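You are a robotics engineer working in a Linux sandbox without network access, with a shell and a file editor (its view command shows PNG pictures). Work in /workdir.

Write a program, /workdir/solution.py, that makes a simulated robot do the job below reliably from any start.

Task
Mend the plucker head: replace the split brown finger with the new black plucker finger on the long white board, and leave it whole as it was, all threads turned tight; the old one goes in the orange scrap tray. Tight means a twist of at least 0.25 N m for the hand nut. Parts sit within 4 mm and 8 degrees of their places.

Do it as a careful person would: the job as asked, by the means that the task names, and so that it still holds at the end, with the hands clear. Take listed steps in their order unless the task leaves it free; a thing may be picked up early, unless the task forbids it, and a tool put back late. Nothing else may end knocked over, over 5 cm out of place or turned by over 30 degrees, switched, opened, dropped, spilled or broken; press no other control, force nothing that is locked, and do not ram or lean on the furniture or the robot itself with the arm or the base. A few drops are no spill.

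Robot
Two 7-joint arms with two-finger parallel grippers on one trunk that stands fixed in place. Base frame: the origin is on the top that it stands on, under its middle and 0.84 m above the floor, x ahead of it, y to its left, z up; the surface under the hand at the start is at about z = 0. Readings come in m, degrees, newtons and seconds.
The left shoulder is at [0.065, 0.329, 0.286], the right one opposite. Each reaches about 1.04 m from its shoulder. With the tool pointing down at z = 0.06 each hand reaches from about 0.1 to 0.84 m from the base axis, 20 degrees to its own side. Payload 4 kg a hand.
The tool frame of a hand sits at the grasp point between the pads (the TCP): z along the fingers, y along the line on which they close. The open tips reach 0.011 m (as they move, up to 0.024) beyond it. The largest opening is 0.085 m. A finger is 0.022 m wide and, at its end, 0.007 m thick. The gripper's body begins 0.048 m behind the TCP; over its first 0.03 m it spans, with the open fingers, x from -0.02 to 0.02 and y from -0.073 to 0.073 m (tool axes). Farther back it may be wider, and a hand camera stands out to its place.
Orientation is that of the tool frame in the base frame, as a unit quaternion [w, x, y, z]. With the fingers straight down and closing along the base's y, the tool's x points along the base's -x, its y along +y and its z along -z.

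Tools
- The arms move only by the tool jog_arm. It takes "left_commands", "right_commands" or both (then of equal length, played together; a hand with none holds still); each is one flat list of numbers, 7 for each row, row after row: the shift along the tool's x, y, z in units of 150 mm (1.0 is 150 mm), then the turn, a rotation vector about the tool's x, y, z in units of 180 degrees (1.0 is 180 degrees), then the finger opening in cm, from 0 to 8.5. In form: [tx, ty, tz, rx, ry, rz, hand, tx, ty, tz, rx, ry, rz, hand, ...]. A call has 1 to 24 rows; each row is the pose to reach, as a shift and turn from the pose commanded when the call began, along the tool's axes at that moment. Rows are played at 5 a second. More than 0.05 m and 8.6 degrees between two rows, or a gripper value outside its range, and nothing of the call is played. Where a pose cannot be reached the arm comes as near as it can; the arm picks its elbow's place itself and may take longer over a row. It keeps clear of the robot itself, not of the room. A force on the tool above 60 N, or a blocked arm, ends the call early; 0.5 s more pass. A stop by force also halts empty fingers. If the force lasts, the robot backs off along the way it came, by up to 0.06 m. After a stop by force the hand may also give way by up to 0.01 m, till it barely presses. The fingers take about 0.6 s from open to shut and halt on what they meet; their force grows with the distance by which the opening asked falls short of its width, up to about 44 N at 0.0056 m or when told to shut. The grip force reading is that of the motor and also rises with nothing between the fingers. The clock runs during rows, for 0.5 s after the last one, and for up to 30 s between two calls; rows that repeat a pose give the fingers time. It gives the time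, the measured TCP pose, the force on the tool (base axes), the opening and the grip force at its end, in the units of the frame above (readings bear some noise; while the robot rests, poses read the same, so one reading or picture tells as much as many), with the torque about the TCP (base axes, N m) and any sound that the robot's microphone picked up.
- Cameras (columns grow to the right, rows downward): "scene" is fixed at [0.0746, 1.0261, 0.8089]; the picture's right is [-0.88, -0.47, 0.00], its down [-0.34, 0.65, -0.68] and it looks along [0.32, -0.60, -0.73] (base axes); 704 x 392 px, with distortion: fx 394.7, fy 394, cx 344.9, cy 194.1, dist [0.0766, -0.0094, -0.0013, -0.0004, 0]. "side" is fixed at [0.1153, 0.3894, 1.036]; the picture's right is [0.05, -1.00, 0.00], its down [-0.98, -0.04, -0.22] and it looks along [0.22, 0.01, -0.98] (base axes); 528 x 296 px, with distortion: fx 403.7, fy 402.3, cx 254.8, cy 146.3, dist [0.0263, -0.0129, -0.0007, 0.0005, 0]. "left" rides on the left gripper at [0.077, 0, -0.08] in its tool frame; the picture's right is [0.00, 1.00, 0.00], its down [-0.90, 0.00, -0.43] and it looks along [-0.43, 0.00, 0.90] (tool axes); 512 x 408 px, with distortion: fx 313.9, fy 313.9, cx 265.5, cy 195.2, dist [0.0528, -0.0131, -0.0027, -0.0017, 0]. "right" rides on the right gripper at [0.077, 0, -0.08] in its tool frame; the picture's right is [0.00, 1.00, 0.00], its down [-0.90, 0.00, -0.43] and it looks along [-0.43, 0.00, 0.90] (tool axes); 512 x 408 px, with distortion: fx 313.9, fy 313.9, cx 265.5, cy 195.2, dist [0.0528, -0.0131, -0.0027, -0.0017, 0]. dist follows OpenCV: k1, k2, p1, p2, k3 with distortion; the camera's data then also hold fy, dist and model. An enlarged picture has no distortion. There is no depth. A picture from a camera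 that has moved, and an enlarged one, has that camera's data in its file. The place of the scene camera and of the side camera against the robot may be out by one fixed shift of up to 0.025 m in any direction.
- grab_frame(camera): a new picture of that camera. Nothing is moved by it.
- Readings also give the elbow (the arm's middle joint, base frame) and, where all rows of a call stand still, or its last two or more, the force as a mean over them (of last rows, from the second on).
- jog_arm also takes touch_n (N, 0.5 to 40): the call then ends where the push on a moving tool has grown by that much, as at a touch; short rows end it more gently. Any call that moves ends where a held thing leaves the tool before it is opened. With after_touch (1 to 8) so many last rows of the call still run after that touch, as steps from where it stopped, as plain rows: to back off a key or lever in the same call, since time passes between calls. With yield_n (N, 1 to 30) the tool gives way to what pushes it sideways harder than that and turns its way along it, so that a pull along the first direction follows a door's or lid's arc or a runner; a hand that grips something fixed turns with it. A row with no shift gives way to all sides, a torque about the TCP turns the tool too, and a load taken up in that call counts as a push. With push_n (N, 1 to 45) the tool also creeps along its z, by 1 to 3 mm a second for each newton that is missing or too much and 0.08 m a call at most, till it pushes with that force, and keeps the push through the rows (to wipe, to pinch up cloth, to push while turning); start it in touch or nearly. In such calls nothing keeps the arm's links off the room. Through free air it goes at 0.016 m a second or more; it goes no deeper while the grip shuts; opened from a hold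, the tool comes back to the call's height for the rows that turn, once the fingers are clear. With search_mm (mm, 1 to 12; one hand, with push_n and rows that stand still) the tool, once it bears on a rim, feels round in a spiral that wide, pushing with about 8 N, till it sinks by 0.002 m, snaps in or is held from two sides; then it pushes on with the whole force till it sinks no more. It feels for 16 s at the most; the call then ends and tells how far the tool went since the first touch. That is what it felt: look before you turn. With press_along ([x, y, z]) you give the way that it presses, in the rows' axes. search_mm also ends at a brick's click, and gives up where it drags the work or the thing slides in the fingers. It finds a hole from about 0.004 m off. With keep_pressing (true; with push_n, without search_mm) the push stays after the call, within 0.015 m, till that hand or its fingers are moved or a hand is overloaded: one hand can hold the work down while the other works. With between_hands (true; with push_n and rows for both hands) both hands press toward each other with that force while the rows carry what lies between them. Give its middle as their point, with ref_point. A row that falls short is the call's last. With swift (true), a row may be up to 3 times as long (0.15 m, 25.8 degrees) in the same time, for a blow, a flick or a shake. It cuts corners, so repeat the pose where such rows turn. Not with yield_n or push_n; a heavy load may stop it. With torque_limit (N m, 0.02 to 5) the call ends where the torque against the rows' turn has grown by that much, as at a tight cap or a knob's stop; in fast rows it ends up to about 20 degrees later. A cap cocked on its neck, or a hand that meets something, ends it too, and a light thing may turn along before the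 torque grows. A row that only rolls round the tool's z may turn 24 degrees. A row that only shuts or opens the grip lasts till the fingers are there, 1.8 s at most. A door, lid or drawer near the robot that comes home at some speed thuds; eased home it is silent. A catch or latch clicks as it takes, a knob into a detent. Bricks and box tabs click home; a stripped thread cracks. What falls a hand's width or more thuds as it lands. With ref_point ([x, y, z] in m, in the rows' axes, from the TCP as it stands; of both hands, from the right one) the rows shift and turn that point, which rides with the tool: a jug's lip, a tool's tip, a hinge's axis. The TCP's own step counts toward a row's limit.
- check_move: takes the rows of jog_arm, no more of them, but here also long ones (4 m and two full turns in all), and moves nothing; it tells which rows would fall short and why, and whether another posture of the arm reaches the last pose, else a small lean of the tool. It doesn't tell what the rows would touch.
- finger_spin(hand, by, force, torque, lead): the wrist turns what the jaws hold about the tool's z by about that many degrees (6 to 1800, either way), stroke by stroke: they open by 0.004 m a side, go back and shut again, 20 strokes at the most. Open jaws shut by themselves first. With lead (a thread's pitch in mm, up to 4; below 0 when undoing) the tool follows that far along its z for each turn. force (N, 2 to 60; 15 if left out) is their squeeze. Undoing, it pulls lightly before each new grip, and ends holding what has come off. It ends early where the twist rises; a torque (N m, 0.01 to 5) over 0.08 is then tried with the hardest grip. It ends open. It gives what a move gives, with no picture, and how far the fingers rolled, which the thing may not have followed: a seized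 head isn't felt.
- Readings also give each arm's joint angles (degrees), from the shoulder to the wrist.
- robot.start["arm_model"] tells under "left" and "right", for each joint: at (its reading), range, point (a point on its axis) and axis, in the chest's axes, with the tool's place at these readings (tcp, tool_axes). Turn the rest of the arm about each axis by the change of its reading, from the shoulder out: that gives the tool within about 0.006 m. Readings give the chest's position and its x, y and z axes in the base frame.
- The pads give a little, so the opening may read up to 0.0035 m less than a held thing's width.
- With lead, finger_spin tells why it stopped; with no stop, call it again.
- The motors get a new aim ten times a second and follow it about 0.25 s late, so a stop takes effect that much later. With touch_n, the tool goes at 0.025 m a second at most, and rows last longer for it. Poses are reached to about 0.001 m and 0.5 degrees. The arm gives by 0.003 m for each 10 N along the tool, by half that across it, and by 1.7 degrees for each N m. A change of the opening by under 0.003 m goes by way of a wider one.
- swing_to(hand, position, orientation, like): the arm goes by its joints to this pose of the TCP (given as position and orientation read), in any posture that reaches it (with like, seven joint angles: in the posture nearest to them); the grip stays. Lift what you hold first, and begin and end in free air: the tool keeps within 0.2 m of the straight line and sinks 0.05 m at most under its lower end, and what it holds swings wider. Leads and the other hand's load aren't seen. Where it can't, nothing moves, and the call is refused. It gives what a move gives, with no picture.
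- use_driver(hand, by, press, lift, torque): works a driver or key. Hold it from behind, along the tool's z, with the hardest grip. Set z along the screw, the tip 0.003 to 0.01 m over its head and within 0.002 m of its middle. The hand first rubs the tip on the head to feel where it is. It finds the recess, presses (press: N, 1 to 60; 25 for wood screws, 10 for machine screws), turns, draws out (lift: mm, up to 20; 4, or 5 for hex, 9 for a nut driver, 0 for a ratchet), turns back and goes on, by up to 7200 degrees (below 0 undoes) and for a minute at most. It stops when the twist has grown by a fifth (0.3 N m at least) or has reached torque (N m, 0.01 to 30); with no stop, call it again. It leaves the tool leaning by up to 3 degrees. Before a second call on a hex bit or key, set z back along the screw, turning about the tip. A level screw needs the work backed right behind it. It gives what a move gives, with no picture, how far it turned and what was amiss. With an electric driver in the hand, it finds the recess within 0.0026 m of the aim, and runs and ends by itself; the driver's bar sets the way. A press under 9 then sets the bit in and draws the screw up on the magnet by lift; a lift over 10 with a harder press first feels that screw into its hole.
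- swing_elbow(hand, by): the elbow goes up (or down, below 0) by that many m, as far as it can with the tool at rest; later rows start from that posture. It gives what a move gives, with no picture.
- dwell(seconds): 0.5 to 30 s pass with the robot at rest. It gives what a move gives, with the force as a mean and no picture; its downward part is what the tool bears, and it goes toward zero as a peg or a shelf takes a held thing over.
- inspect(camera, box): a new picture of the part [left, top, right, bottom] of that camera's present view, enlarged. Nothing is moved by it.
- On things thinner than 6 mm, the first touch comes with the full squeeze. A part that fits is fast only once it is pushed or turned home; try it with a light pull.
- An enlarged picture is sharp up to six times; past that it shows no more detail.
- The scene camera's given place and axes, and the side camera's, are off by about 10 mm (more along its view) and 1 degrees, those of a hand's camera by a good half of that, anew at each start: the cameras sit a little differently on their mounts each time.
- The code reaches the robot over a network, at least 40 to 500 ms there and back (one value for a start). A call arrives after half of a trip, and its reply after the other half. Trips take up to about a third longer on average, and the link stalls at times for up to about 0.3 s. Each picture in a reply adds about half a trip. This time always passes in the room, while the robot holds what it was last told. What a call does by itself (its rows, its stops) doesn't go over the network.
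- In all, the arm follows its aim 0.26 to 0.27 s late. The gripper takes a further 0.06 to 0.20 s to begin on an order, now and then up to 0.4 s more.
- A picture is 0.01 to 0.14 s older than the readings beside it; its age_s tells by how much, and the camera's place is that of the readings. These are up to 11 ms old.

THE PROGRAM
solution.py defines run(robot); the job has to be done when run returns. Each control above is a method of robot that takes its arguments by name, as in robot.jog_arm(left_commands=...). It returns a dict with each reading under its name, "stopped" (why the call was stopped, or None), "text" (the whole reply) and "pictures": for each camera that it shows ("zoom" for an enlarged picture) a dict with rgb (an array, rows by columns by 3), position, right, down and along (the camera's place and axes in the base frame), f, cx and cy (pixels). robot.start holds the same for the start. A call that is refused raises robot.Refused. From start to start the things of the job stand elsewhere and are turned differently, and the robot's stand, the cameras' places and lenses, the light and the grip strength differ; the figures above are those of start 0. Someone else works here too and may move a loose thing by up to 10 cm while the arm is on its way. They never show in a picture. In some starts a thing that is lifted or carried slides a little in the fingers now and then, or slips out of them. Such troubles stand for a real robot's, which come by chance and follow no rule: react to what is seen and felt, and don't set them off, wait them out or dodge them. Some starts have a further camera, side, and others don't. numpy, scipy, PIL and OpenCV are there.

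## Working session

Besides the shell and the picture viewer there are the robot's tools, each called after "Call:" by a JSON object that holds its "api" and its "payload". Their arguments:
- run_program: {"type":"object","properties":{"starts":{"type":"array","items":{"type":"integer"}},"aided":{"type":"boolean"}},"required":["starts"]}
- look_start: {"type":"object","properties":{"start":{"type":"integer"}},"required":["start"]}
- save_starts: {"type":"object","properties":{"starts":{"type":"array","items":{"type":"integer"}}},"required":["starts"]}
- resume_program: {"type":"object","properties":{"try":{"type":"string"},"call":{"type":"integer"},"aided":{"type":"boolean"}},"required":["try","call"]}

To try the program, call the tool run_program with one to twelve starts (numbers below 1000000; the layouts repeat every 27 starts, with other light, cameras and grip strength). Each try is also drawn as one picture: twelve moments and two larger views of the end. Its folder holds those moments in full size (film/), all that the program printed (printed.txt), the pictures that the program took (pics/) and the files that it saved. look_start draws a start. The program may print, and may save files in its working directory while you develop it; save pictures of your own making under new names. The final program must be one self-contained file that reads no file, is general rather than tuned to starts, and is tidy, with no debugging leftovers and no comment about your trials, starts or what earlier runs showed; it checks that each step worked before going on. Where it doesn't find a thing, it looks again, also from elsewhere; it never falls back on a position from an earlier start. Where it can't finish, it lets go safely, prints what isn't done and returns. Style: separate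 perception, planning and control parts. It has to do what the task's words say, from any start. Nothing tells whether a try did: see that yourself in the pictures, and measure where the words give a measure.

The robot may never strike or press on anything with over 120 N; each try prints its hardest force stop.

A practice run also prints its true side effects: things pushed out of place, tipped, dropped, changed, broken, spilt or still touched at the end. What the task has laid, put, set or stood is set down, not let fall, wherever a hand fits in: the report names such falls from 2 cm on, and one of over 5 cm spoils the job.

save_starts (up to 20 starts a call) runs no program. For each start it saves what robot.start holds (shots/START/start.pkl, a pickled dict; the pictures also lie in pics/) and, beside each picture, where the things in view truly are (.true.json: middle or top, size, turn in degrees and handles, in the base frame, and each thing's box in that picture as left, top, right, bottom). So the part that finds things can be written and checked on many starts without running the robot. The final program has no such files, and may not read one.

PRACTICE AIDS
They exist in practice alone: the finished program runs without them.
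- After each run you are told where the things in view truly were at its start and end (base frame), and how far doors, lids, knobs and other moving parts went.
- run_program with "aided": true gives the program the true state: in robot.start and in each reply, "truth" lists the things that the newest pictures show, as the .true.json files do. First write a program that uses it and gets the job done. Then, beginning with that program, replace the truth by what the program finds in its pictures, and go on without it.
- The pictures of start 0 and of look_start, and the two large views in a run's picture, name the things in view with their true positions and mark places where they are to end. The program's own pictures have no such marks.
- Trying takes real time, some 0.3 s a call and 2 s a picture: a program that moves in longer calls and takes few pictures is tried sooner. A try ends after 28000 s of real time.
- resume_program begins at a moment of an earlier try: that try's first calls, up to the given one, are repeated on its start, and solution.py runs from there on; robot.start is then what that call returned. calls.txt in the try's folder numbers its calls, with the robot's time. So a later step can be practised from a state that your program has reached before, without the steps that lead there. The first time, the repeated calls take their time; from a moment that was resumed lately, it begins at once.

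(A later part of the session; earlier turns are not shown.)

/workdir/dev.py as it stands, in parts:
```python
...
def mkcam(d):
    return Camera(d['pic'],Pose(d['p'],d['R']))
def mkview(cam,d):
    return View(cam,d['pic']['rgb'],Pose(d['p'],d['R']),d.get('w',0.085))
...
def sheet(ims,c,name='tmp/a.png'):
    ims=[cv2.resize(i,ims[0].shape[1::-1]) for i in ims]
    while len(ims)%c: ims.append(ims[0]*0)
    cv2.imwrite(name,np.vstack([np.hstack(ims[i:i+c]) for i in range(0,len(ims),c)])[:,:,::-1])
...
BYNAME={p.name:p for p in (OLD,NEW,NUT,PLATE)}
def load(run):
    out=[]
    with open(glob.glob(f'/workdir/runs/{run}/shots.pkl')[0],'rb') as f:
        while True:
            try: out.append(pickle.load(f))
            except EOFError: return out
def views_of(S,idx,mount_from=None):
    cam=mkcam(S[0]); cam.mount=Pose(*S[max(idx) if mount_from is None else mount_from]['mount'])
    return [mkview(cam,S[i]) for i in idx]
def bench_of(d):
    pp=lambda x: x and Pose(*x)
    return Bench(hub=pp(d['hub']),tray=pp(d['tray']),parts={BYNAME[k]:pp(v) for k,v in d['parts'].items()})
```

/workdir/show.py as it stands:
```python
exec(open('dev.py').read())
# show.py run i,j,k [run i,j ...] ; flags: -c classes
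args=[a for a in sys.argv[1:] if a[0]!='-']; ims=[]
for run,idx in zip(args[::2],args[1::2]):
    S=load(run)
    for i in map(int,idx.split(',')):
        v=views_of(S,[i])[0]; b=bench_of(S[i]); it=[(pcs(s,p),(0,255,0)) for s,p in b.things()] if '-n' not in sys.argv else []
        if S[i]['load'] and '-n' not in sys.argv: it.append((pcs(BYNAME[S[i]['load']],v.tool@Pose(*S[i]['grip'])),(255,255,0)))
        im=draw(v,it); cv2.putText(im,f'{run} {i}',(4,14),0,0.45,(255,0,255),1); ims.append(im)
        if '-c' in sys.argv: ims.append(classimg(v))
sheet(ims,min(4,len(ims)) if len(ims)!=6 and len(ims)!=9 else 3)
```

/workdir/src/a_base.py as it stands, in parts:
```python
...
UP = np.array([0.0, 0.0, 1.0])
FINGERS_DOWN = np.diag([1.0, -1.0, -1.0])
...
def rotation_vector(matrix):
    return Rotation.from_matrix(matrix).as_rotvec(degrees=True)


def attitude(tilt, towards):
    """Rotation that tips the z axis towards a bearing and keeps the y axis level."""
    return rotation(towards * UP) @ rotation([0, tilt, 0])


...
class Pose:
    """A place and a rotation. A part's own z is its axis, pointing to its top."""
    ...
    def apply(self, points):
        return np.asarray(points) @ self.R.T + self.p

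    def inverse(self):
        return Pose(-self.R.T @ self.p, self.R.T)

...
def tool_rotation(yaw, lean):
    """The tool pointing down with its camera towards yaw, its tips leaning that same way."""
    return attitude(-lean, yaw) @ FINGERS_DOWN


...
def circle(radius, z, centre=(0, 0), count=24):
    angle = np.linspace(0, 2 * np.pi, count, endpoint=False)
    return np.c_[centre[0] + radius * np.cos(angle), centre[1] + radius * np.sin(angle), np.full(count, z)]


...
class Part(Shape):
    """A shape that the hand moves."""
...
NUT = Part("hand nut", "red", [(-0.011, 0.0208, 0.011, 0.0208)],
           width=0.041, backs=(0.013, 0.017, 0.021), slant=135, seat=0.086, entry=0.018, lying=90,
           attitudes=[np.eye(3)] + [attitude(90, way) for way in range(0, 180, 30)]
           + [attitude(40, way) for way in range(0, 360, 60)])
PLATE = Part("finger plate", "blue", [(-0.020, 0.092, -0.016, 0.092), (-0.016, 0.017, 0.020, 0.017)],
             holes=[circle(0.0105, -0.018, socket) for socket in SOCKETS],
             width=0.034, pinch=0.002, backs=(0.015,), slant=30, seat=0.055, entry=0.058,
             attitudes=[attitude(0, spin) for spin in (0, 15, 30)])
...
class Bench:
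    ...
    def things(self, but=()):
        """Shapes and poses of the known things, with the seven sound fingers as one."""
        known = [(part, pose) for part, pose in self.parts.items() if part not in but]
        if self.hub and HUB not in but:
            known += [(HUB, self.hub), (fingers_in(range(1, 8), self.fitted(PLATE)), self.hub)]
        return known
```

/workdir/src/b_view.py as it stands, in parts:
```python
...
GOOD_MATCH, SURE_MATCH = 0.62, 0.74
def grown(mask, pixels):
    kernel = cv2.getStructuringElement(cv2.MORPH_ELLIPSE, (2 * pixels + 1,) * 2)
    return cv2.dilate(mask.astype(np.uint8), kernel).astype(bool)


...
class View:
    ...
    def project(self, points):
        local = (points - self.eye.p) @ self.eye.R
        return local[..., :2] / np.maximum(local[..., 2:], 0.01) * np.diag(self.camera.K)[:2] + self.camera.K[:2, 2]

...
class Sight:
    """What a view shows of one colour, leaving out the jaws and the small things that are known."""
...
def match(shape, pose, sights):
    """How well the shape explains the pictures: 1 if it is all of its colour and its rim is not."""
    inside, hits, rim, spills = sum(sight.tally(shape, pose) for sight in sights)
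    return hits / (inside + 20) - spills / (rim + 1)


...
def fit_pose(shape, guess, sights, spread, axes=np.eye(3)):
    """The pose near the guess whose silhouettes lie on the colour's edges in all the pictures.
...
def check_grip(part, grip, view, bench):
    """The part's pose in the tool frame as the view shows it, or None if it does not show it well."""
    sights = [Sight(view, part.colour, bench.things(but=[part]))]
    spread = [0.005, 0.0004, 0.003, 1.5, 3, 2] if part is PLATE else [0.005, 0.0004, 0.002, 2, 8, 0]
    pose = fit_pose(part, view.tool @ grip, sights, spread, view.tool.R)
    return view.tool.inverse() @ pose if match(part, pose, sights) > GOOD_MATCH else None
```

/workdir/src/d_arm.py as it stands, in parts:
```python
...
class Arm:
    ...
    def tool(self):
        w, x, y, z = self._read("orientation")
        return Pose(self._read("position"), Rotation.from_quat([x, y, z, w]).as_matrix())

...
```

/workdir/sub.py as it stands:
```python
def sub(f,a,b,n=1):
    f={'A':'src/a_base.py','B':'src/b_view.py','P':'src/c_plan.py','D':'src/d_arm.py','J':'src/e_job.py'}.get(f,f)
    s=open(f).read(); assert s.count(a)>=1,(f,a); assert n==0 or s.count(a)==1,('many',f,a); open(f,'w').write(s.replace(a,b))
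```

```bash
cd /workdir && tail -12 runs/012_start4/log.txt | cut -c1-300; cat runs/012_start4/calls.txt | cut -c1-200 | tail -8; for r in 012_start0 012_start15 012_start23 012_start6 012_start8 013_start15; do echo == $r; cat runs/$r/printed.txt | cut -c1-200 | tail -3; ls runs/$r/pics | tr '\n' ' '; done
```

```text
    {'name': 'hand nut', 'centre': [0.37, 0.33, 0.103], 'size': [0.042, 0.04, 0.022], 'yaw': -30.0, 'tilt': 0, 'foot_top_z': [0.092, 0.114]} {'name': 'plucker hub', 'centre': [0.37, 0.33, 0.061], 'size': [0.19, 0.19, 0.093], 'yaw': -90.0, 'tilt': 0, 'foot_top_z': [0.014, 0.107]}
finger_spin {'by': -1800, 'lead': -1.5, 'force': 25} | t 155.7 p [0.3698, 0.3295, 0.1206] e [0. 0. 0.] ea [0. 0. 0.] F [ 0.1  0.2 -0.1] M [-0.02, 0.01, 0.01] w 0.0613 gf 0.0 J [56, 47, 90, 128, -54, 66, -175]  fingers rolled: -720.0 / strokes: 5
    {'name': 'hand nut', 'centre': [0.37, 0.33, 0.106], 'size': [0.042, 0.04, 0.022], 'yaw': -31.0, 'tilt': 0, 'foot_top_z': [0.095, 0.117]} {'name': 'plucker hub', 'centre': [0.37, 0.33, 0.061], 'size': [0.19, 0.19, 0.093], 'yaw': -90.0, 'tilt': 0, 'foot_top_z': [0.014, 0.107]}
finger_spin {'by': -1800, 'lead': -1.5, 'force': 25} | t 224.7 p [0.3694, 0.33, 0.1281] e [0. 0. 0.] ea [0. 0. 0.] F [-0.7  0.2 -0.3] M [0.03, -0.03, 0.0] w 0.0417 gf 34.4 J [56, 49, 94, 128, -54, 69, -173] it has come off its thread and is still held fingers rolled: -720.0 / strokes: 5 / stopped: i
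    {'name': 'hand nut', 'centre': [0.37, 0.33, 0.114], 'size': [0.042, 0.04, 0.022], 'yaw': -30.0, 'tilt': 0, 'foot_top_z': [0.102, 0.125]} {'name': 'plucker hub', 'centre': [0.37, 0.33, 0.061], 'size': [0.19, 0.19, 0.093], 'yaw': -90.0, 'tilt': 0, 'foot_top_z': [0.014, 0.107]}
go [0.37 0.33 0.15] [419.9   0. ]  | t 225.6 p [0.3704, 0.3292, 0.1504] e [ 0.4 -0.8  0.4] ea [ 0.  -0.1 -0.1] F [ 1.6  0.1 -0.6] M [-0.01, 0.02, 0.01] w 0.0417 gf 34.8 J [58, 51, 100, 126, -52, 75, -173]  
go [0.33 0.4  0.16] [200.   0.]  | t 232.8 p [0.33, 0.3998, 0.1611] e [ 0.  -0.2  1.1] ea [ 0.  -0.1 -0.2] F [ 0.5 -1.1 -0.1] M [0.03, 0.02, 0.0] w 0.0417 gf 34.4 J [27, 10, 48, 129, -11, 43, 8]  
swing_elbow {'by': 0.3} | t 233.7 p [0.33, 0.3999, 0.1606] e [0. 0. 0.] ea [0. 0. 0.] F [ 0.4  0.3 -0.6] M [-0.01, -0.01, 0.03] w 0.0417 gf 34.9 J [27, 11, 48, 129, -11, 43, 9]  
elbow | t 233.7 p [0.33, 0.3999, 0.1606] e [ 0.  -0.1  0.6] ea [ 0.1 -0.1 -0.2] F [ 0.4  0.3 -0.6] M [-0.01, -0.01, 0.03] w 0.0417 gf 34.9 J [27, 11, 48, 129, -11, 43, 9]  
   shot 3 nut held [('hand nut', [0.33, 0.4, 0.146], 110.0, 0)]
go [0.235 0.45  0.15 ] [214.4   0. ]  | t 235.4 p [0.2349, 0.4508, 0.1499] e [-0.1  0.8 -0.1] ea [ 0.1  0.  -0.1] F [ 0.3 -0.4  0.3] M [0.0, -0.04, 0.01] w 0.0417 gf 34.4 J [19, 1, 57, 140, -2, 38, 4]  
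go [0.235 0.45  0.05 ] [214.4   0. ]  | t 238.9 p [0.2351, 0.4509, 0.1499] e [0. 0. 0.] ea [ 0.1  0.  -0.1] F [ 0.  -0.2 -0.3] M [0.01, -0.01, 0.04] w 0.0003 gf 26.6 J [-53, 3, -18, 138, 1, 38, -1] stopped in row 1 (left hand): the held thing left the tool;  stopped in row 1 (left hand): the held th
12 225.6 s jog_arm
13 231.0 s jog_arm
14 232.8 s jog_arm
15 233.7 s swing_elbow
16 233.8 s grab_frame
17 233.9 s inspect
18 235.4 s jog_arm
19 238.9 s jog_arm
== 012_start0
HALT short
000_left.json 000_left.png 000_right.json 000_right.png 000_scene.json 000_scene.png 000_side.json 000_side.png 004_left.json 004_left.png 006_left.json 006_left.png 009_left.json 009_left.png 024_left.json 024_left.png 025_zoom.json 025_zoom.png == 012_start15
000_left.json 000_left.png 000_right.json 000_right.png 000_scene.json 000_scene.png 000_side.json 000_side.png 004_left.json 004_left.png 006_left.json 006_left.png 008_left.json 008_left.png 021_left.json 021_left.png 022_zoom.json 022_zoom.png 026_left.json 026_left.png 030_left.json 030_left.png 033_left.json 033_left.png 038_left.json 038_left.png 041_left.json 041_left.png 045_left.json 045_left.png 047_left.json 047_left.png 049_left.json 049_left.png 050_zoom.json 050_zoom.png 055_left.json 055_left.png 056_zoom.json 056_zoom.png 058_left.json 058_left.png 063_left.json 063_left.png 066_left.json 066_left.png 068_left.json 068_left.png 069_zoom.json 069_zoom.png 073_left.json 073_left.png 074_zoom.json 074_zoom.png 077_left.json 077_left.png 078_zoom.json 078_zoom.png 080_left.json 080_left.png 084_left.json 084_left.png 086_left.json 086_left.png 091_left.json 091_left.png 093_left.json 093_left.png 095_left.json 095_left.png 098_left.json 098_left.png 101_left.json 101_left.png 103_left.json 103_left.png 108_left.json 108_left.png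 110_left.json 110_left.png 111_zoom.json 111_zoom.png 113_left.json 113_left.png 115_left.json 115_left.png 120_left.json 120_left.png == 012_start23
HALT short
000_left.json 000_left.png 000_right.json 000_right.png 000_scene.json 000_scene.png 000_side.json 000_side.png 004_left.json 004_left.png 006_left.json 006_left.png 009_left.json 009_left.png 021_left.json 021_left.png 022_zoom.json 022_zoom.png == 012_start6
HALT short
000_left.json 000_left.png 000_right.json 000_right.png 000_scene.json 000_scene.png 000_side.json 000_side.png 004_left.json 004_left.png 006_left.json 006_left.png 009_left.json 009_left.png 021_left.json 021_left.png 022_zoom.json 022_zoom.png == 012_start8
HALT short
000_left.json 000_left.png 000_right.json 000_right.png 000_scene.json 000_scene.png 000_side.json 000_side.png 004_left.json 004_left.png 006_left.json 006_left.png 008_left.json 008_left.png 021_left.json 021_left.png 022_zoom.json 022_zoom.png == 013_start15ls: cannot access 'runs/013_start15/pics': No such file or directory
```

```bash
cd /workdir && python3 -c "import mujoco" 2>&1; python3 -c "import pybullet" 2>&1; tail -42 runs/016_start7/log.txt | cut -c1-220 | grep -v "jog_arm"; python3 - <<'EOF'
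exec(open('dev.py').read())
S=load('016_start7'); print(len(S))
EOF
```

```text
Traceback (most recent call last):
  File "<string>", line 1, in <module>
    import pybullet
ModuleNotFoundError: No module named 'pybullet'
   #226 LOOK 61
   = find_part new finger [v60, v61] <[292.6 328.   54.9] t98.0>54 s-126> -> [<[292.7 328.   55.5] t98.0>53 s-127>] (0.1s)
     TRUE [([0.293, 0.328, 0.055], 99, -41.0)] match [np.float64(0.83)]
 > move_part new finger in its place
  = grasping Posture(stance=array([ 0.3,  0.4,  0.2,  new finger [<[307.5 356.8  65.6] t0.0>0 s158>] 35 -> None (0.0s)
  = grasping Posture(stance=array([ 0.3,  0.4,  0.2,  new finger [<[250.  100.   50.6] t0.0>0 s158>, <[330.  100.   50.6] t0.0>0 s158>, <[290.   90.   50.6] t0.0>0 s158> ..5] 60 -> None (0.0s)
  = grasping Posture(stance=array([ 0.3,  0.4,  0.2,  new finger [<[250.  100.   26.4] t98.0>60 s-120>, <[250.  100.   26.4] t98.0>-150 s30>, <[250.  100.   26.4] t98.0>-120 s60> ..12] 180 -> None (0.5s)
  SETBACK there is no way to take hold of the new finger
 > recover
  > go_home
   #229 swing_to   t 558.7 [366.3 328.3 263.5   0.  -21.7   0.1] w 0.0848 F [0.5, 0.6, 0.0] J [  0 -12  -1 130   0  41   0] 
 > take_stock None
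  > survey
   > go_home
   #231 LOOK 62
   #233 LOOK 63
   #235 LOOK 64
   #237 LOOK 65
   = find_tray [v62, v63, v64 ..4] -> <[340.1 770.1  15.6] t0.0>0 s90> (0.0s)
  > check_head
   > go_home
    #238 swing_to   t 574.5 [366.6 328.6 263.2   0.  -22.3   0.1] w 0.0848 F [0.7, -0.1, -0.1] J [  0 -12   0 130   0  40   0] 
   #240 LOOK 66
   #242 LOOK 67
   = find_hub [v66, v67] <[370.4 330.8  15.6] t0.0>0 s158> False -> <[370.  330.3  15.6] t0.0>0 s157> (0.3s)
     TRUE [([0.37, 0.33, 0.061], 0, -90.0)]
   = find_part new finger [v66, v67] <[292.3 327.7  55.5] t98.0>53 s-127> -> [<[292.2 328.   53.8] t98.0>53 s-127>] (0.1s)
     TRUE [([0.293, 0.328, 0.055], 99, -41.0)] match [np.float64(0.8)]
   = read_sockets [v66, v67] <[370.  330.3  15.6] t0.0>0 s157> False -> [[258.5 893.2 812.4   0.9   0.9   0.9   0.8   0.7], [0. 0. 0. 0. 0. 0. 0. 0.]] (0.0s)
 > move_part new finger in its place
  = grasping Posture(stance=array([ 0.4,  0.4,  0.2,  new finger [<[307.2 356.4  65.6] t0.0>0 s157>] 35 -> None (0.0s)
  = grasping Posture(stance=array([ 0.4,  0.4,  0.2,  new finger [<[250.  100.   50.6] t0.0>0 s157>, <[330.  100.   50.6] t0.0>0 s157>, <[290.   90.   50.6] t0.0>0 s157> ..5] 60 -> None (0.0s)
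  = grasping Posture(stance=array([ 0.4,  0.4,  0.2,  new finger [<[250.  100.   26.4] t98.0>60 s-120>, <[250.  100.   26.4] t98.0>-150 s30>, <[250.  100.   26.4] t98.0>-120 s60> ..12] 180 -> None (0.4s)
  SETBACK there is no way to take hold of the new finger
68
```

```bash
cd /workdir && python3 -c "import mujoco; print(mujoco.__version__)"; python3 show.py 016_start7 60,61,66,67
```

```text
3.10.0
```

View /workdir/tmp/a.png

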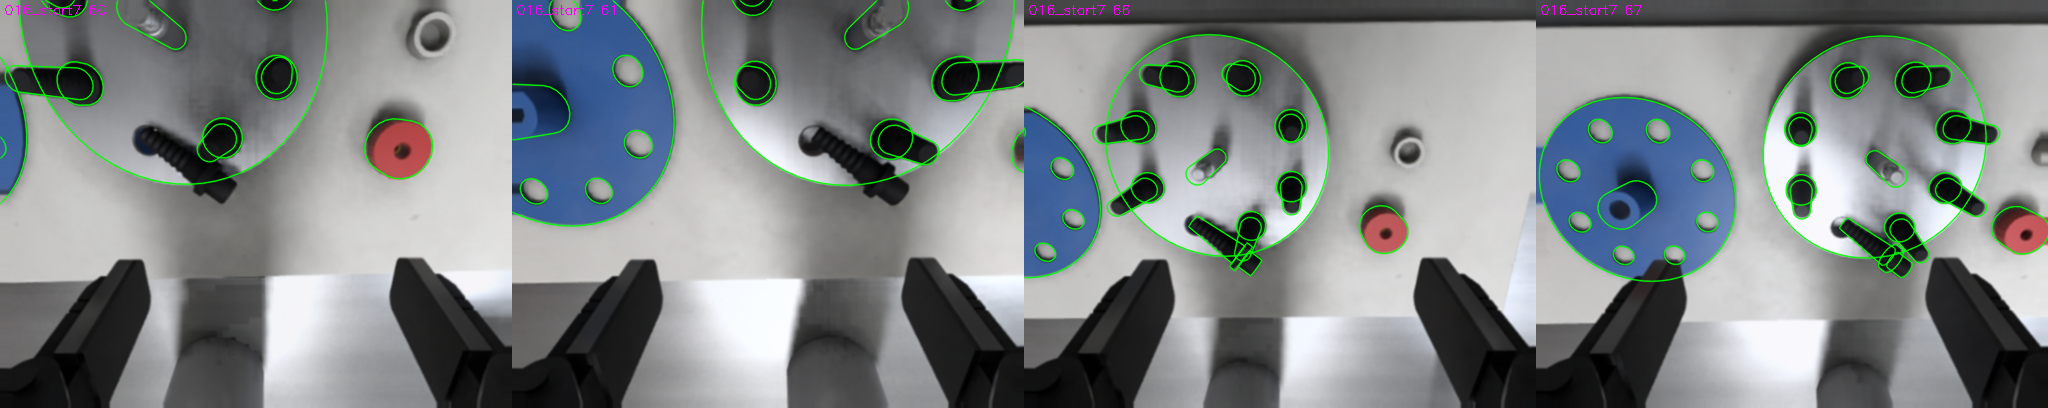

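```bash
cd /workdir && cat > tmp/r1.py <<'EOF'
exec(open('dev.py').read())
ims=[]
for run in ['016_start0','016_start1','016_start7','016_start11','016_start19','016_start25']:
    S=load(run); V=views_of(S,[15,16,17,18]); cell=0.005
    grid=np.stack([*np.mgrid[0.1:0.6:cell,-0.1:1.0:cell]],-1); a=np.zeros(grid.shape[:2]); b=a.copy()
    for v in V:
        px=v.project(np.dstack([grid,np.full(a.shape,0.014)])).astype(np.float32)
        rm=lambda m: cv2.remap(m.astype(np.uint8),px[...,0],px[...,1],cv2.INTER_NEAREST)
        a+=rm(~grown(~(v.classes['bare']&v.open),5)); b+=rm(~grown(~v.open,5))
    im=np.zeros((*a.shape,3),np.uint8); im[b>0]=(60,60,60); im[a>0]=(200,0,0); im[(a>0)&(a>=b/2)]=(200,200,0); im[(a>0)&(a==b)]=(255,255,255)
    im=cv2.resize(im[::-1,::-1],None,fx=3,fy=3,interpolation=cv2.INTER_NEAREST)
    P=lambda x,y:(int((1.0-y)/cell*3),int((0.6-x)/cell*3))
    cv2.rectangle(im,P(.18,.03),P(.48,.91),(0,255,0),1)
    for d in S:
        for k,p in d['parts'].items(): cv2.circle(im,P(*p[0][:2]),3,(0,0,255),-1)
    ims.append(im)
sheet(ims,2)
EOF
python3 tmp/r1.py; python3 show.py -c -n 016_start1 15,16,17,18; cp tmp/a.png tmp/b.png; python3 tmp/r1.py
```

```text
(no output)
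```

View /workdir/tmp/a.png

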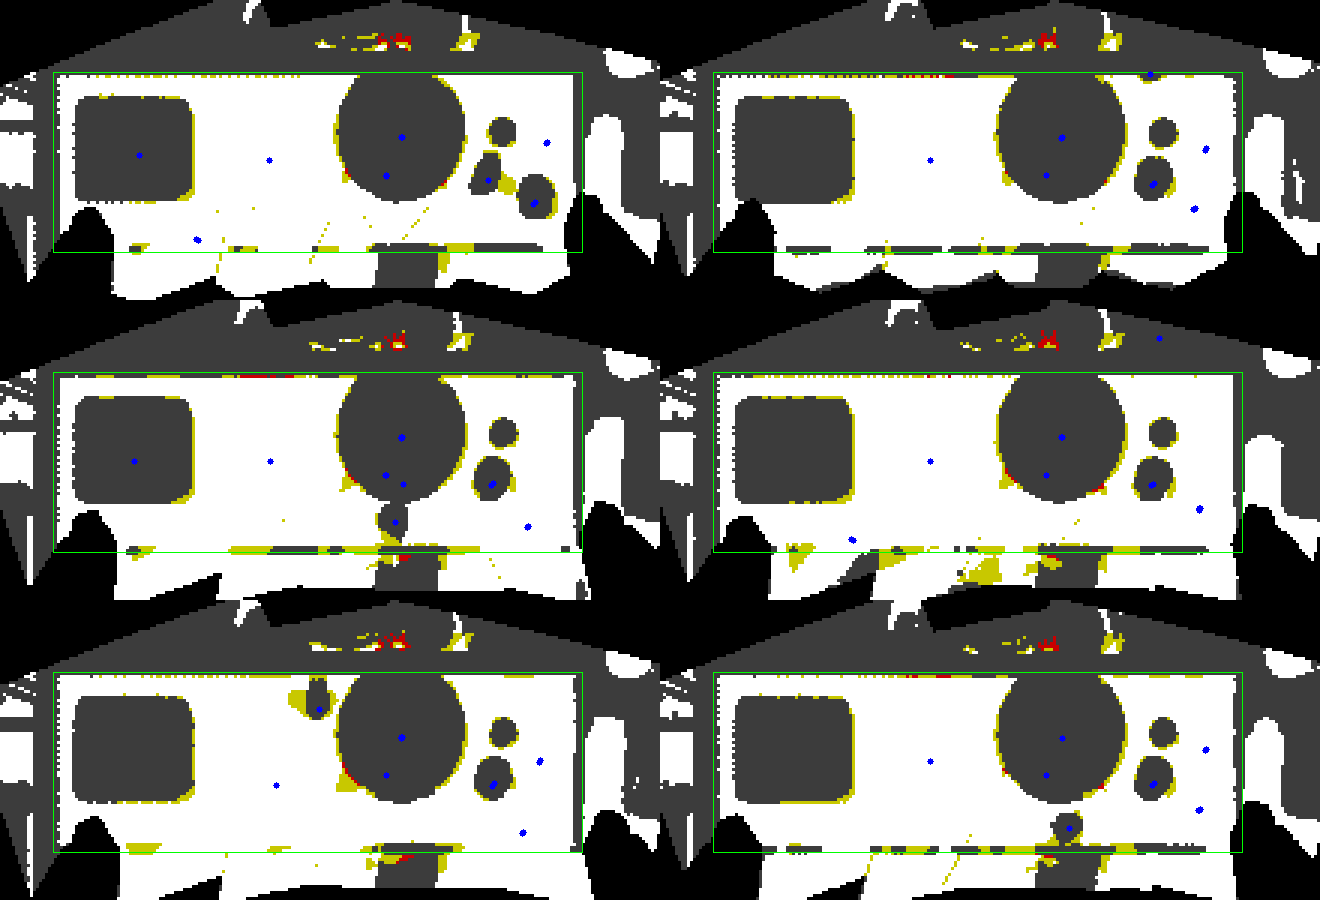

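View /workdir/tmp/b.png

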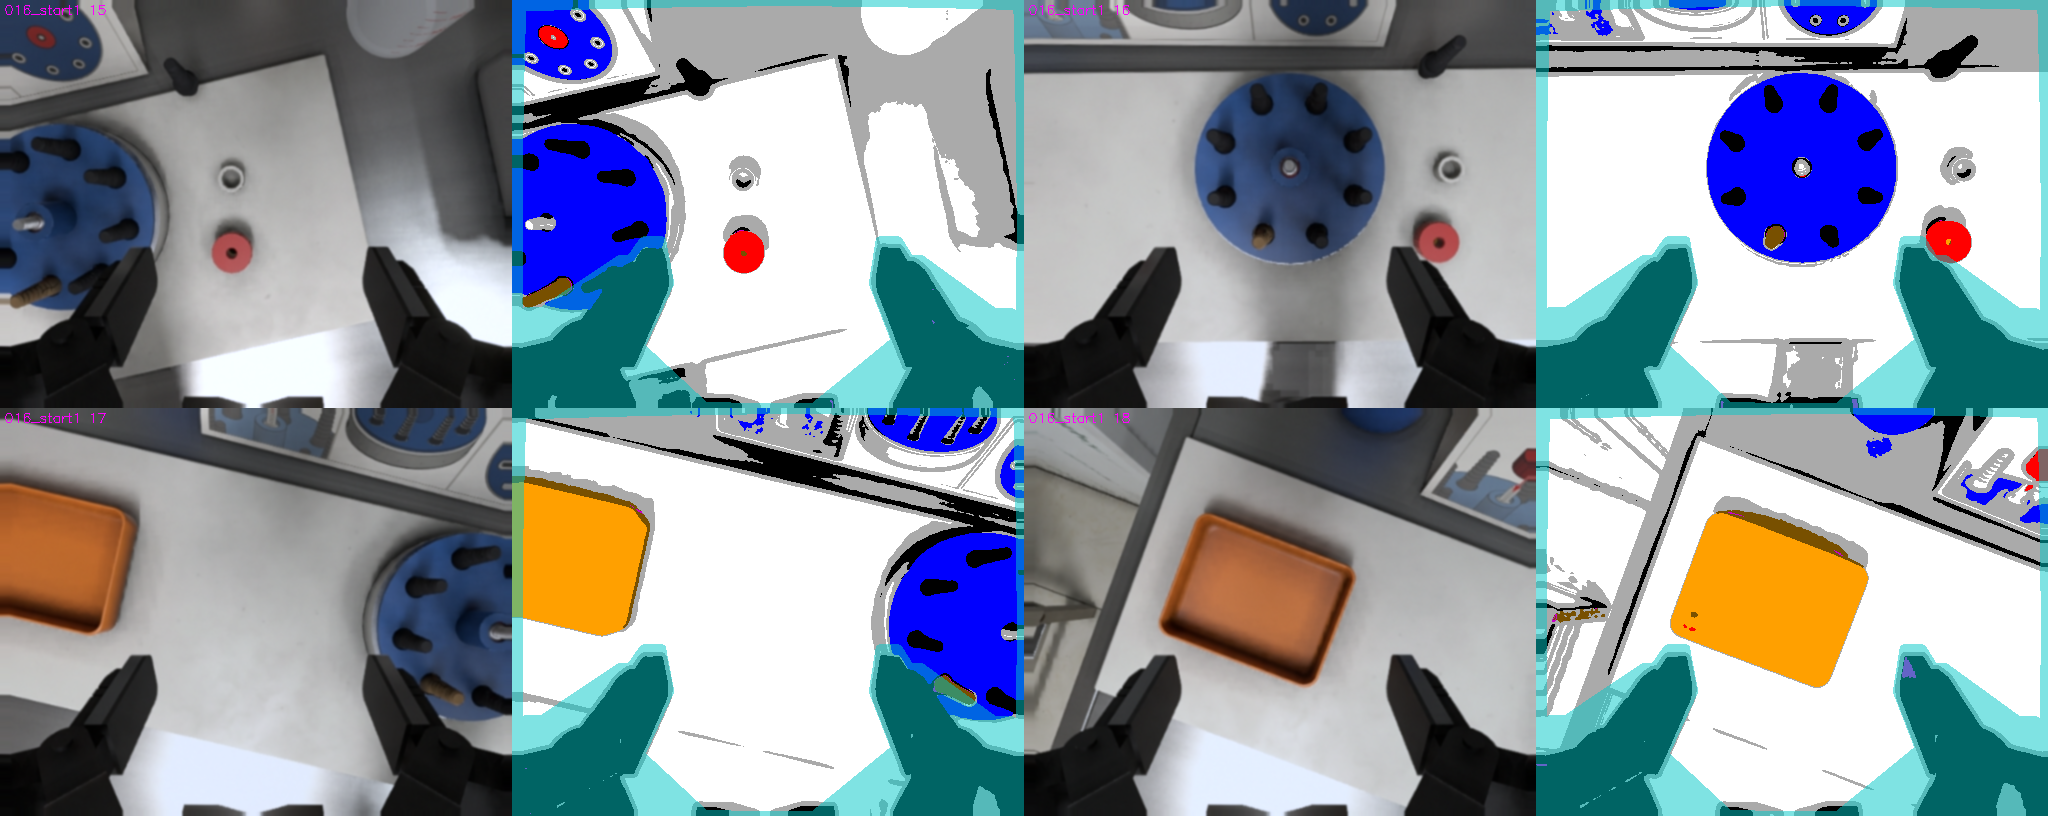

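```bash
cd /workdir && cp -r src old/src_016 && cat > tmp/e1.py <<'EOF'
from sub import sub
# shapes
sub('A','''    pinch: float = 0.0      # where on its axis the pads aim
''','''    pinches: tuple = (0.0,) # where on its axis the pads may aim, best first
''')
sub('A','''        for angle, back in product(sorted(range(-most, most + 1, 5), key=abs), self.backs):
            turn = tool_rotation(0, angle)
            yield Pose(self.pinch * UP - back * turn[:, 2], turn).inverse()
''','''        for pinch, angle, back in product(self.pinches, sorted(range(-most, most + 1, 5), key=abs), self.backs):
            turn = tool_rotation(0, angle)
            yield Pose(pinch * UP - back * turn[:, 2], turn).inverse()
''')
sub('A','''FINGER = dict(sections=[(-0.035, 0.0085, -0.021, 0.0085), (-0.021, 0.013, -0.015, 0.013),
                        (-0.015, 0.0095, 0.035, 0.006)],
              width=0.017, pinch=0.006, backs=(0.014, 0.018, 0.022), slant=135, seat=0.050, entry=0.014, lying=98,
''','''FINGER = dict(sections=[(-0.035, 0.0082, -0.021, 0.0082), (-0.021, 0.0127, -0.015, 0.0127),
                        (-0.015, 0.0095, 0.035, 0.0055)],
              width=0.017, pinches=(0.006, 0.018, 0.028), backs=(0.014, 0.018, 0.022), slant=135,
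              seat=0.050, entry=0.014, lying=98,
''')
sub('A','''NUT = Part("hand nut", "red", [(-0.011, 0.0208, 0.011, 0.0208)],
           width=0.041, backs=(0.013, 0.017, 0.021), slant=135, seat=0.086, entry=0.018, lying=90,
           attitudes=[np.eye(3)] + [attitude(90, way) for way in range(0, 180, 30)]
''','''NUT = Part("hand nut", "red", [(-0.0145, 0.011, -0.0075, 0.011), (-0.0075, 0.0205, 0.0075, 0.0205)],
           width=0.041, backs=(0.010, 0.014, 0.018, 0.022), slant=135, seat=0.0895, entry=0.018, lying=90,
           attitudes=[np.eye(3), FINGERS_DOWN] + [attitude(90, way) for way in range(0, 360, 30)]
''')
sub('A','width=0.034, pinch=0.002,','width=0.034, pinches=(0.002,),')
sub('B','''classes["bare"] = (value > 0.45) & (strength''','''classes["bare"] = (value > 0.45) & (value < 1.12) & (strength''')
sub('B','''def check_grip(part, grip, view, bench):
    """The part's pose in the tool frame as the view shows it, or None if it does not show it well."""
    sights = [Sight(view, part.colour, bench.things(but=[part]))]
    spread = [0.005, 0.0004, 0.003, 1.5, 3, 2] if part is PLATE else [0.005, 0.0004, 0.002, 2, 8, 0]
    pose = fit_pose(part, view.tool @ grip, sights, spread, view.tool.R)
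    return view.tool.inverse() @ pose if match(part, pose, sights) > GOOD_MATCH else None
''','''def check_grip(part, grip, view, bench):
    """The part's pose in the tool frame as the view shows it, or None if it does not show it well.

    Between the pads a part can only slide, along its axis or downwards, and swing about them.
    """
    sights = [Sight(view, part.colour, bench.things(but=[part]))]
    held = view.tool @ grip
    slides = [Pose(held.p - way * distance, held.R) for way in (held.axis, UP) for distance in np.arange(-12, 36, 2) / 1000]
    best = max(slides, key=lambda pose: match(part, pose, sights) - 2 * np.linalg.norm(pose.p - held.p))
    pose = fit_pose(part, best, sights, [0.0003, 0.0002, 0.001, 0, 1, 0], view.tool.R)
    return view.tool.inverse() @ pose if match(part, pose, sights) > GOOD_MATCH else None
''')
EOF
python3 tmp/e1.py; cat > tmp/g4.py <<'EOF'
exec(open('dev.py').read())
cases=pickle.load(open('tmp/held.pkl','rb')); g0={}; last=None; E={}
for c in cases:
    d=c['d']; part=BYNAME[d['load']]; cam=mkcam(c['pic0']); cam.mount=Pose(*d['mount']); v=mkview(cam,d)
    if not last or last[0]!=c['run'] or last[1]!=c['n']-1:
        g=Pose(*d['grip'])
        if part is NUT: g=g@Pose(0.0035*UP)
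    last=(c['run'],c['n']); true=v.tool.inverse().apply(c['t']['centre'])-(0.0035*UP if part is NUT else 0)
    t=time.time(); out=check_grip(part,g,v,bench_of(d)); t=time.time()-t
    m=out and match(part,v.tool@out,[Sight(v,part.colour,bench_of(d).things(but=[part]))])
    print(c['run'],c['n'],part.name,'w',d['w'],'true',true*1000,'prior err',(g.p-true)*1000,'err',out and (out.p-true)*1000,'rot',out and rotation_vector(out.R@g.R.T).round(1),out and round(m,2),round(t,2))
    if out: E.setdefault(part.name,[]).append((out.p-true)*1000)
for k,e in E.items(): print(k,np.mean(e,0),np.std(e,0))
EOF
python3 tmp/g4.py
```

```text
016_start0 14 hand nut w 0.0406 true [ 0.03  0.17 10.2 ] prior err [-0.38 -0.15 -0.37] err [-0.27  0.1  -0.65] rot [-0.  -0.4  0. ] 0.96 0.05
016_start0 24 finger plate w 0.034 true [-0.92 -0.19 17.7 ] prior err [ 0.51  0.19 -0.17] err [-0.6   0.42 -0.57] rot [-0.   0.2 -0. ] 0.95 0.19
016_start0 30 split finger w 0.0173 true [-0.2  -0.31 20.3 ] prior err [-0.17  0.31 -0.77] err [-0.52  0.64 -0.37] rot [-0.  -0.9 -0. ] 0.88 0.06
016_start0 31 split finger w 0.0167 true [-1.3   0.08 20.63] prior err [ 0.92 -0.08 -1.1 ] err [ 0.04  0.13 -0.21] rot [ 0.  -1.1  0. ] 0.9 0.06
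016_start0 41 split finger w 0.0132 true [ 1.37  0.31 46.91] prior err [ -1.65  -0.31 -26.86] err [-1.69  0.17  2.16] rot [ 0.   0.6 -0. ] 0.94 0.06
016_start0 42 split finger w 0.0132 true [ 1.55  0.64 46.35] prior err [ -1.84  -0.64 -26.31] err [-1.61 -0.19  1.93] rot [-0. -0.  0.] 0.95 0.06
016_start0 50 new finger w 0.0158 true [ 0.88  0.46 26.  ] prior err [-0.35 -0.46 -6.  ] err [-0.92 -0.26  0.93] rot [ 0.  -1.3  0. ] 0.94 0.06
016_start0 51 new finger w 0.0147 true [ 1.06 -0.07 34.29] prior err [ -0.53   0.07 -14.29] err [-0.83  0.24  0.65] rot [ 0.  -0.9 -0. ] 0.81 0.08
016_start0 52 new finger w 0.0147 true [ 1.86 -0.56 33.49] prior err [ -1.33   0.56 -13.48] err [ 2.63  0.1  -4.34] rot [0.  2.6 0. ] 0.87 0.07
016_start0 53 new finger w 0.0147 true [ 2.93 -0.68 33.17] prior err [ -2.4    0.68 -13.16] err [-0.23 -0.1  -1.51] rot [0.  3.2 0. ] 0.7 0.07
016_start0 54 new finger w 0.0147 true [ 0.94  0.3  33.19] prior err [ -0.41  -0.3  -13.19] err [-0.47  0.33 -3.99] rot [ 0.   0.1 -0. ] 0.9 0.06
016_start0 55 new finger w 0.0147 true [ 1.32 -0.18 33.86] prior err [ -0.79   0.18 -13.86] err [-1.68  0.66  0.73] rot [ 0.  -2.2 -0. ] 0.89 0.07
016_start0 56 new finger w 0.0147 true [ 2.11  0.13 33.36] prior err [ -1.58  -0.13 -13.36] err [-1.63  0.17  1.14] rot [-0.   2.8  0. ] 0.95 0.05
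016_start0 66 new finger w 0.0173 true [-0.26 -0.18 18.5 ] prior err [0.31 0.18 2.06] err [-0.1   0.48  0.15] rot [-0.  -1.1  0. ] 0.95 0.06
016_start0 67 new finger w 0.0173 true [ 0.62  0.66 19.59] prior err [-0.57 -0.66  0.97] err [-0.6  -0.16  1.06] rot [-0.   1.3  0. ] 0.81 0.06
016_start0 73 finger plate w 0.0343 true [-1.07 -0.32 18.3 ] prior err [ 0.86  0.32 -1.28] err [-0.69  0.4  -1.08] rot [0.  0.3 0. ] 0.79 0.2
016_start0 74 finger plate w 0.0343 true [-1.41  0.07 17.81] prior err [ 1.21 -0.07 -0.8 ] err [-0.35  0.   -0.61] rot [-0.   0.2 -0. ] 0.88 0.2
016_start0 80 hand nut w 0.0399 true [ 0.92 -0.16 11.7 ] prior err [-0.57  0.17 -1.68] err [-0.32  0.41 -1.45] rot [ 0.   0.1 -0. ] 0.98 0.04
016_start0 81 hand nut w 0.0399 true [ 1.28 -0.02 10.96] prior err [-0.94  0.03 -0.94] err [-0.64  0.22 -0.43] rot [ 0.  -0.7 -0. ] 0.95 0.04
016_start1 14 hand nut w 0.0407 true [-0.57 -0.46 12.2 ] prior err [ 0.19  0.45 -1.79] err [ 0.56  0.8  -1.83] rot [-0.  -0.6 -0. ] 0.97 0.04
016_start1 24 finger plate w 0.0336 true [ 0.4  -0.29 19.2 ] prior err [ 0.05  0.29 -1.49] err [-0.65  0.52 -1.75] rot [ 0.  0. -0.] 0.96 0.18
016_start1 30 split finger w 0.0168 true [ 0.47 -0.36 21.8 ] prior err [-0.16  0.36 -0.79] err [-0.24  0.32  0.46] rot [0.  0.1 0. ] 0.91 0.06
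016_start1 31 split finger w 0.0168 true [ 1.01 -0.03 21.74] prior err [-0.7   0.03 -0.73] err [-1.13 -0.08  0.59] rot [ 0.  -0.6  0. ] 0.92 0.05
016_start1 41 split finger w 0.0167 true [ 0.91 -0.28 18.5 ] prior err [-0.64  0.28  1.  ] err [-1.02  0.5   0.39] rot [-0.  -0.5 -0. ] 0.9 0.05
016_start1 42 split finger w 0.0167 true [ 0.17 -0.02 19.11] prior err [0.09 0.02 0.39] err [-0.16  0.28 -0.36] rot [-0.  -0.6  0. ] 0.93 0.06
016_start1 52 split finger w 0.0173 true [ 0.18 -0.29 18.4 ] prior err [-0.11  0.29  1.68] err [-0.24  0.59  0.46] rot [-0.  -0.5 -0. ] 0.86 0.06
016_start1 53 split finger w 0.0173 true [ 1.41 -0.13 18.86] prior err [-1.34  0.13  1.22] err [-1.67  0.43  0.26] rot [ 0.  -0.5 -0. ] 0.9 0.06
016_start1 63 split finger w 0.0172 true [-0.11  0.61 20.5 ] prior err [-0.53 -0.61  0.11] err [-0.68  0.35  0.11] rot [ 0. -0.  0.] 0.86 0.07
016_start1 64 split finger w 0.0172 true [-0.59  0.16 20.84] prior err [-0.06 -0.16 -0.23] err [-0.07  0.74 -0.23] rot [0. 0. 0.] 0.9 0.07
016_start11 14 hand nut w 0.0417 true [ 0.39  0.45 12.1 ] prior err [-0.34 -0.45 -2.67] err [ 0.74 -0.16 -2.21] rot [ 0.  -0.8 -0. ] 0.98 0.05
016_start11 24 finger plate w 0.0337 true [-0.47  0.3  18.6 ] prior err [ 0.69 -0.3  -1.87] err [-0.02 -0.17 -1.85] rot [-0.   0.1  0. ] 0.91 0.19
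016_start11 30 split finger w 0.017 true [ 1.06 -0.   21.89] prior err [-0.7   0.   -2.06] err [-0.79  0.09 -0.53] rot [-0.  -0.8 -0. ] 0.93 0.06
016_start11 31 split finger w 0.017 true [ 0.08  0.03 21.13] prior err [ 0.29 -0.03 -1.3 ] err [0.12 0.07 0.22] rot [ 0.  -1.1  0. ] 0.93 0.06
016_start11 41 split finger w 0.017 true [ 1.1   0.06 20.8 ] prior err [-1.07 -0.06 -0.63] err [-1.18  0.34 -0.48] rot [-0.  -0.5  0. ] 0.9 0.06
016_start11 42 split finger w 0.017 true [ 0.6   0.58 20.58] prior err [-0.57 -0.58 -0.41] err [-0.84 -0.19 -0.13] rot [ 0.  -0.5 -0. ] 0.93 0.06
016_start11 52 split finger w 0.017 true [-0.01 -0.06 20.6 ] prior err [-0.39  0.06 -0.86] err [-0.41  0.04 -0.66] rot [-0.  -0.7  0. ] 0.93 0.06
016_start11 53 split finger w 0.017 true [ 0.1 -0.3 20.4] prior err [-0.49  0.3  -0.66] err [-0.57  0.24 -0.39] rot [-0.  -0.7  0. ] 0.92 0.06
016_start11 63 split finger w 0.0176 true [ 0.68  0.25 18.6 ] prior err [-0.54 -0.25  1.42] err [-0.72  0.29 -0.14] rot [ 0.  -0.3 -0. ] 0.88 0.06
016_start11 64 split finger w 0.0176 true [ 0.92  0.54 18.69] prior err [-0.78 -0.54  1.33] err [-0.7   0.01 -0.5 ] rot [-0.  -0.6  0. ] 0.91 0.07
016_start19 14 hand nut w 0.0405 true [-0.28 -0.34 10.9 ] prior err [-0.32  0.37 -1.03] err [ 0.77  0.43 -0.57] rot [-0.  -2.2  0. ] 0.97 0.05
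016_start19 24 finger plate w 0.0337 true [-1.26 -0.   18.69] prior err [ 0.44  0.   -1.23] err [-0.05  0.09 -1.45] rot [-0.  0.  0.] 0.94 0.19
016_start19 30 split finger w 0.0169 true [-1.25 -0.02 21.1 ] prior err [ 0.69  0.02 -0.83] err [0.24 0.35 0.07] rot [ 0.  -0.9 -0. ] 0.89 0.06
016_start19 31 split finger w 0.0169 true [-1.04  0.07 21.77] prior err [ 0.48 -0.07 -1.5 ] err [-0.34  0.12 -0.26] rot [ 0.  -1.1  0. ] 0.86 0.07
016_start19 41 split finger w 0.0176 true [ 0.82 -0.44 18.4 ] prior err [-0.59  0.44  1.16] err [-0.9   0.67  0.11] rot [-0.  -0.7 -0. ] 0.81 0.06
016_start19 42 split finger w 0.0176 true [ 0.31 -0.14 18.52] prior err [-0.08  0.14  1.04] err [-0.66  0.47  0.51] rot [ 0.  -0.7 -0. ] 0.87 0.06
016_start19 52 split finger w 0.0173 true [ 0.42 -0.44 18.2 ] prior err [-0.32  0.44  2.09] err [-0.63  0.72  0.56] rot [ 0.  -0.7  0. ] 0.84 0.06
016_start19 53 split finger w 0.0173 true [ 0.11 -0.08 18.99] prior err [-0.01  0.08  1.31] err [-0.21  0.37 -0.11] rot [-0.  -0.9  0. ] 0.87 0.06
016_start19 63 split finger w 0.0175 true [ 0.57  0.1  18.1 ] prior err [-0.65 -0.1   1.91] err [-0.95  0.14  0.34] rot [ 0.  -0.7 -0. ] 0.79 0.06
016_start19 64 split finger w 0.0175 true [ 0.26 -0.09 18.31] prior err [-0.34  0.09  1.7 ] err [-0.41  0.58  0.23] rot [ 0.  -1.2 -0. ] 0.85 0.06
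016_start25 14 hand nut w 0.0402 true [-0.37 -0.17 14.4 ] prior err [ 0.18  0.19 -4.7 ] err [ 0.39  0.81 -2.86] rot [ 0. -1. -0.] 0.97 0.05
016_start25 24 finger plate w 0.0335 true [ 0.25 -0.01 18.4 ] prior err [-0.17  0.01 -1.21] err [-0.56  0.46 -1.77] rot [ 0.   0.2 -0. ] 0.93 0.19
016_start25 30 split finger w 0.0168 true [-0.62 -0.09 20.9 ] prior err [ 0.15  0.09 -1.41] err [-0.15  0.64 -0.45] rot [ 0.  -0.4 -0. ] 0.87 0.06
016_start25 31 split finger w 0.0168 true [ 0.32  0.15 21.33] prior err [-0.8  -0.15 -1.84] err [-1.2   0.34 -0.75] rot [-0.  -0.4 -0. ] 0.89 0.07
016_start25 41 split finger w 0.0171 true [ 1.84 -0.17 20.5 ] prior err [-1.49  0.17 -0.35] err [-1.8   0.56 -0.58] rot [-0. -0. -0.] 0.88 0.06
016_start25 42 split finger w 0.0171 true [ 1.4   0.34 19.57] prior err [-1.05 -0.34  0.58] err [-1.31  0.03  0.33] rot [ 0. -0.  0.] 0.92 0.06
016_start25 52 split finger w 0.017 true [ 0.42  0.35 21.  ] prior err [-0.76 -0.35 -0.56] err [-1.04 -0.17 -0.98] rot [ 0.  -0.1  0. ] 0.87 0.06
016_start25 53 split finger w 0.017 true [ 1.27  0.21 20.76] prior err [-1.6  -0.21 -0.33] err [-2.14  0.66 -0.19] rot [0.  0.1 0. ] 0.89 0.08
016_start25 63 split finger w 0.0171 true [ 0.47  0.42 19.8 ] prior err [-0.88 -0.42  1.21] err [-1.04 -0.14 -0.6 ] rot [-0.  -0.4  0. ] 0.86 0.06
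016_start25 64 split finger w 0.0171 true [ 0.58 -0.13 19.98] prior err [-0.99  0.13  1.04] err [-0.88  0.29 -1.02] rot [ 0.  -0.7 -0. ] 0.9 0.06
016_start7 14 hand nut w 0.0411 true [ 0.08 -0.08 10.3 ] prior err [ 0.99  0.09 -1.12] err [ 1.29 -0.15 -1.81] rot [ 0.  -0.2  0. ] 0.97 0.05
016_start7 24 finger plate w 0.0337 true [-0.38  0.28 18.8 ] prior err [ 0.32 -0.28 -1.52] err [ 0.08 -0.53 -1.54] rot [ 0.  -0.2  0. ] 0.93 0.18
016_start7 30 split finger w 0.0167 true [-0.97  0.12 21.4 ] prior err [ 0.51 -0.12 -1.82] err [ 0.36 -0.46 -0.12] rot [ 0.  -0.9 -0. ] 0.9 0.05
016_start7 31 split finger w 0.0167 true [-0.77  0.12 21.6 ] prior err [ 0.32 -0.12 -2.02] err [-0.24 -0.49  0.14] rot [ 0.  -0.6  0. ] 0.89 0.06
016_start7 41 split finger w 0.0163 true [ 0.76 -0.27 23.6 ] prior err [-0.43  0.27  0.11] err [-0.58  0.48  0.13] rot [ 0.  -0.2 -0. ] 0.79 0.06
016_start7 42 split finger w 0.0163 true [ 0.18 -0.18 22.95] prior err [0.16 0.18 0.76] err [-0.07 -0.5   1.01] rot [ 0.  -0.3 -0. ] 0.88 0.08
016_start7 50 new finger w 0.0133 true [ 7.53 -0.34 46.84] prior err [ -5.85   0.34 -26.57] err [ 0.83 -0.1  -1.86] rot [ 0. -2. -0.] 0.81 0.06
016_start7 51 new finger w 0.0133 true [-12.71  -2.03  45.16] prior err [ 14.38   2.03 -24.88] err None rot None None 0.06
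hand nut [ 0.32  0.31 -1.48] [0.62 0.35 0.81]
finger plate [-0.35  0.15 -1.33] [0.3  0.34 0.48]
split finger [-0.7   0.24  0.02] [0.58 0.33 0.65]
new finger [-0.3   0.14 -0.71] [1.2  0.28 1.99]
```

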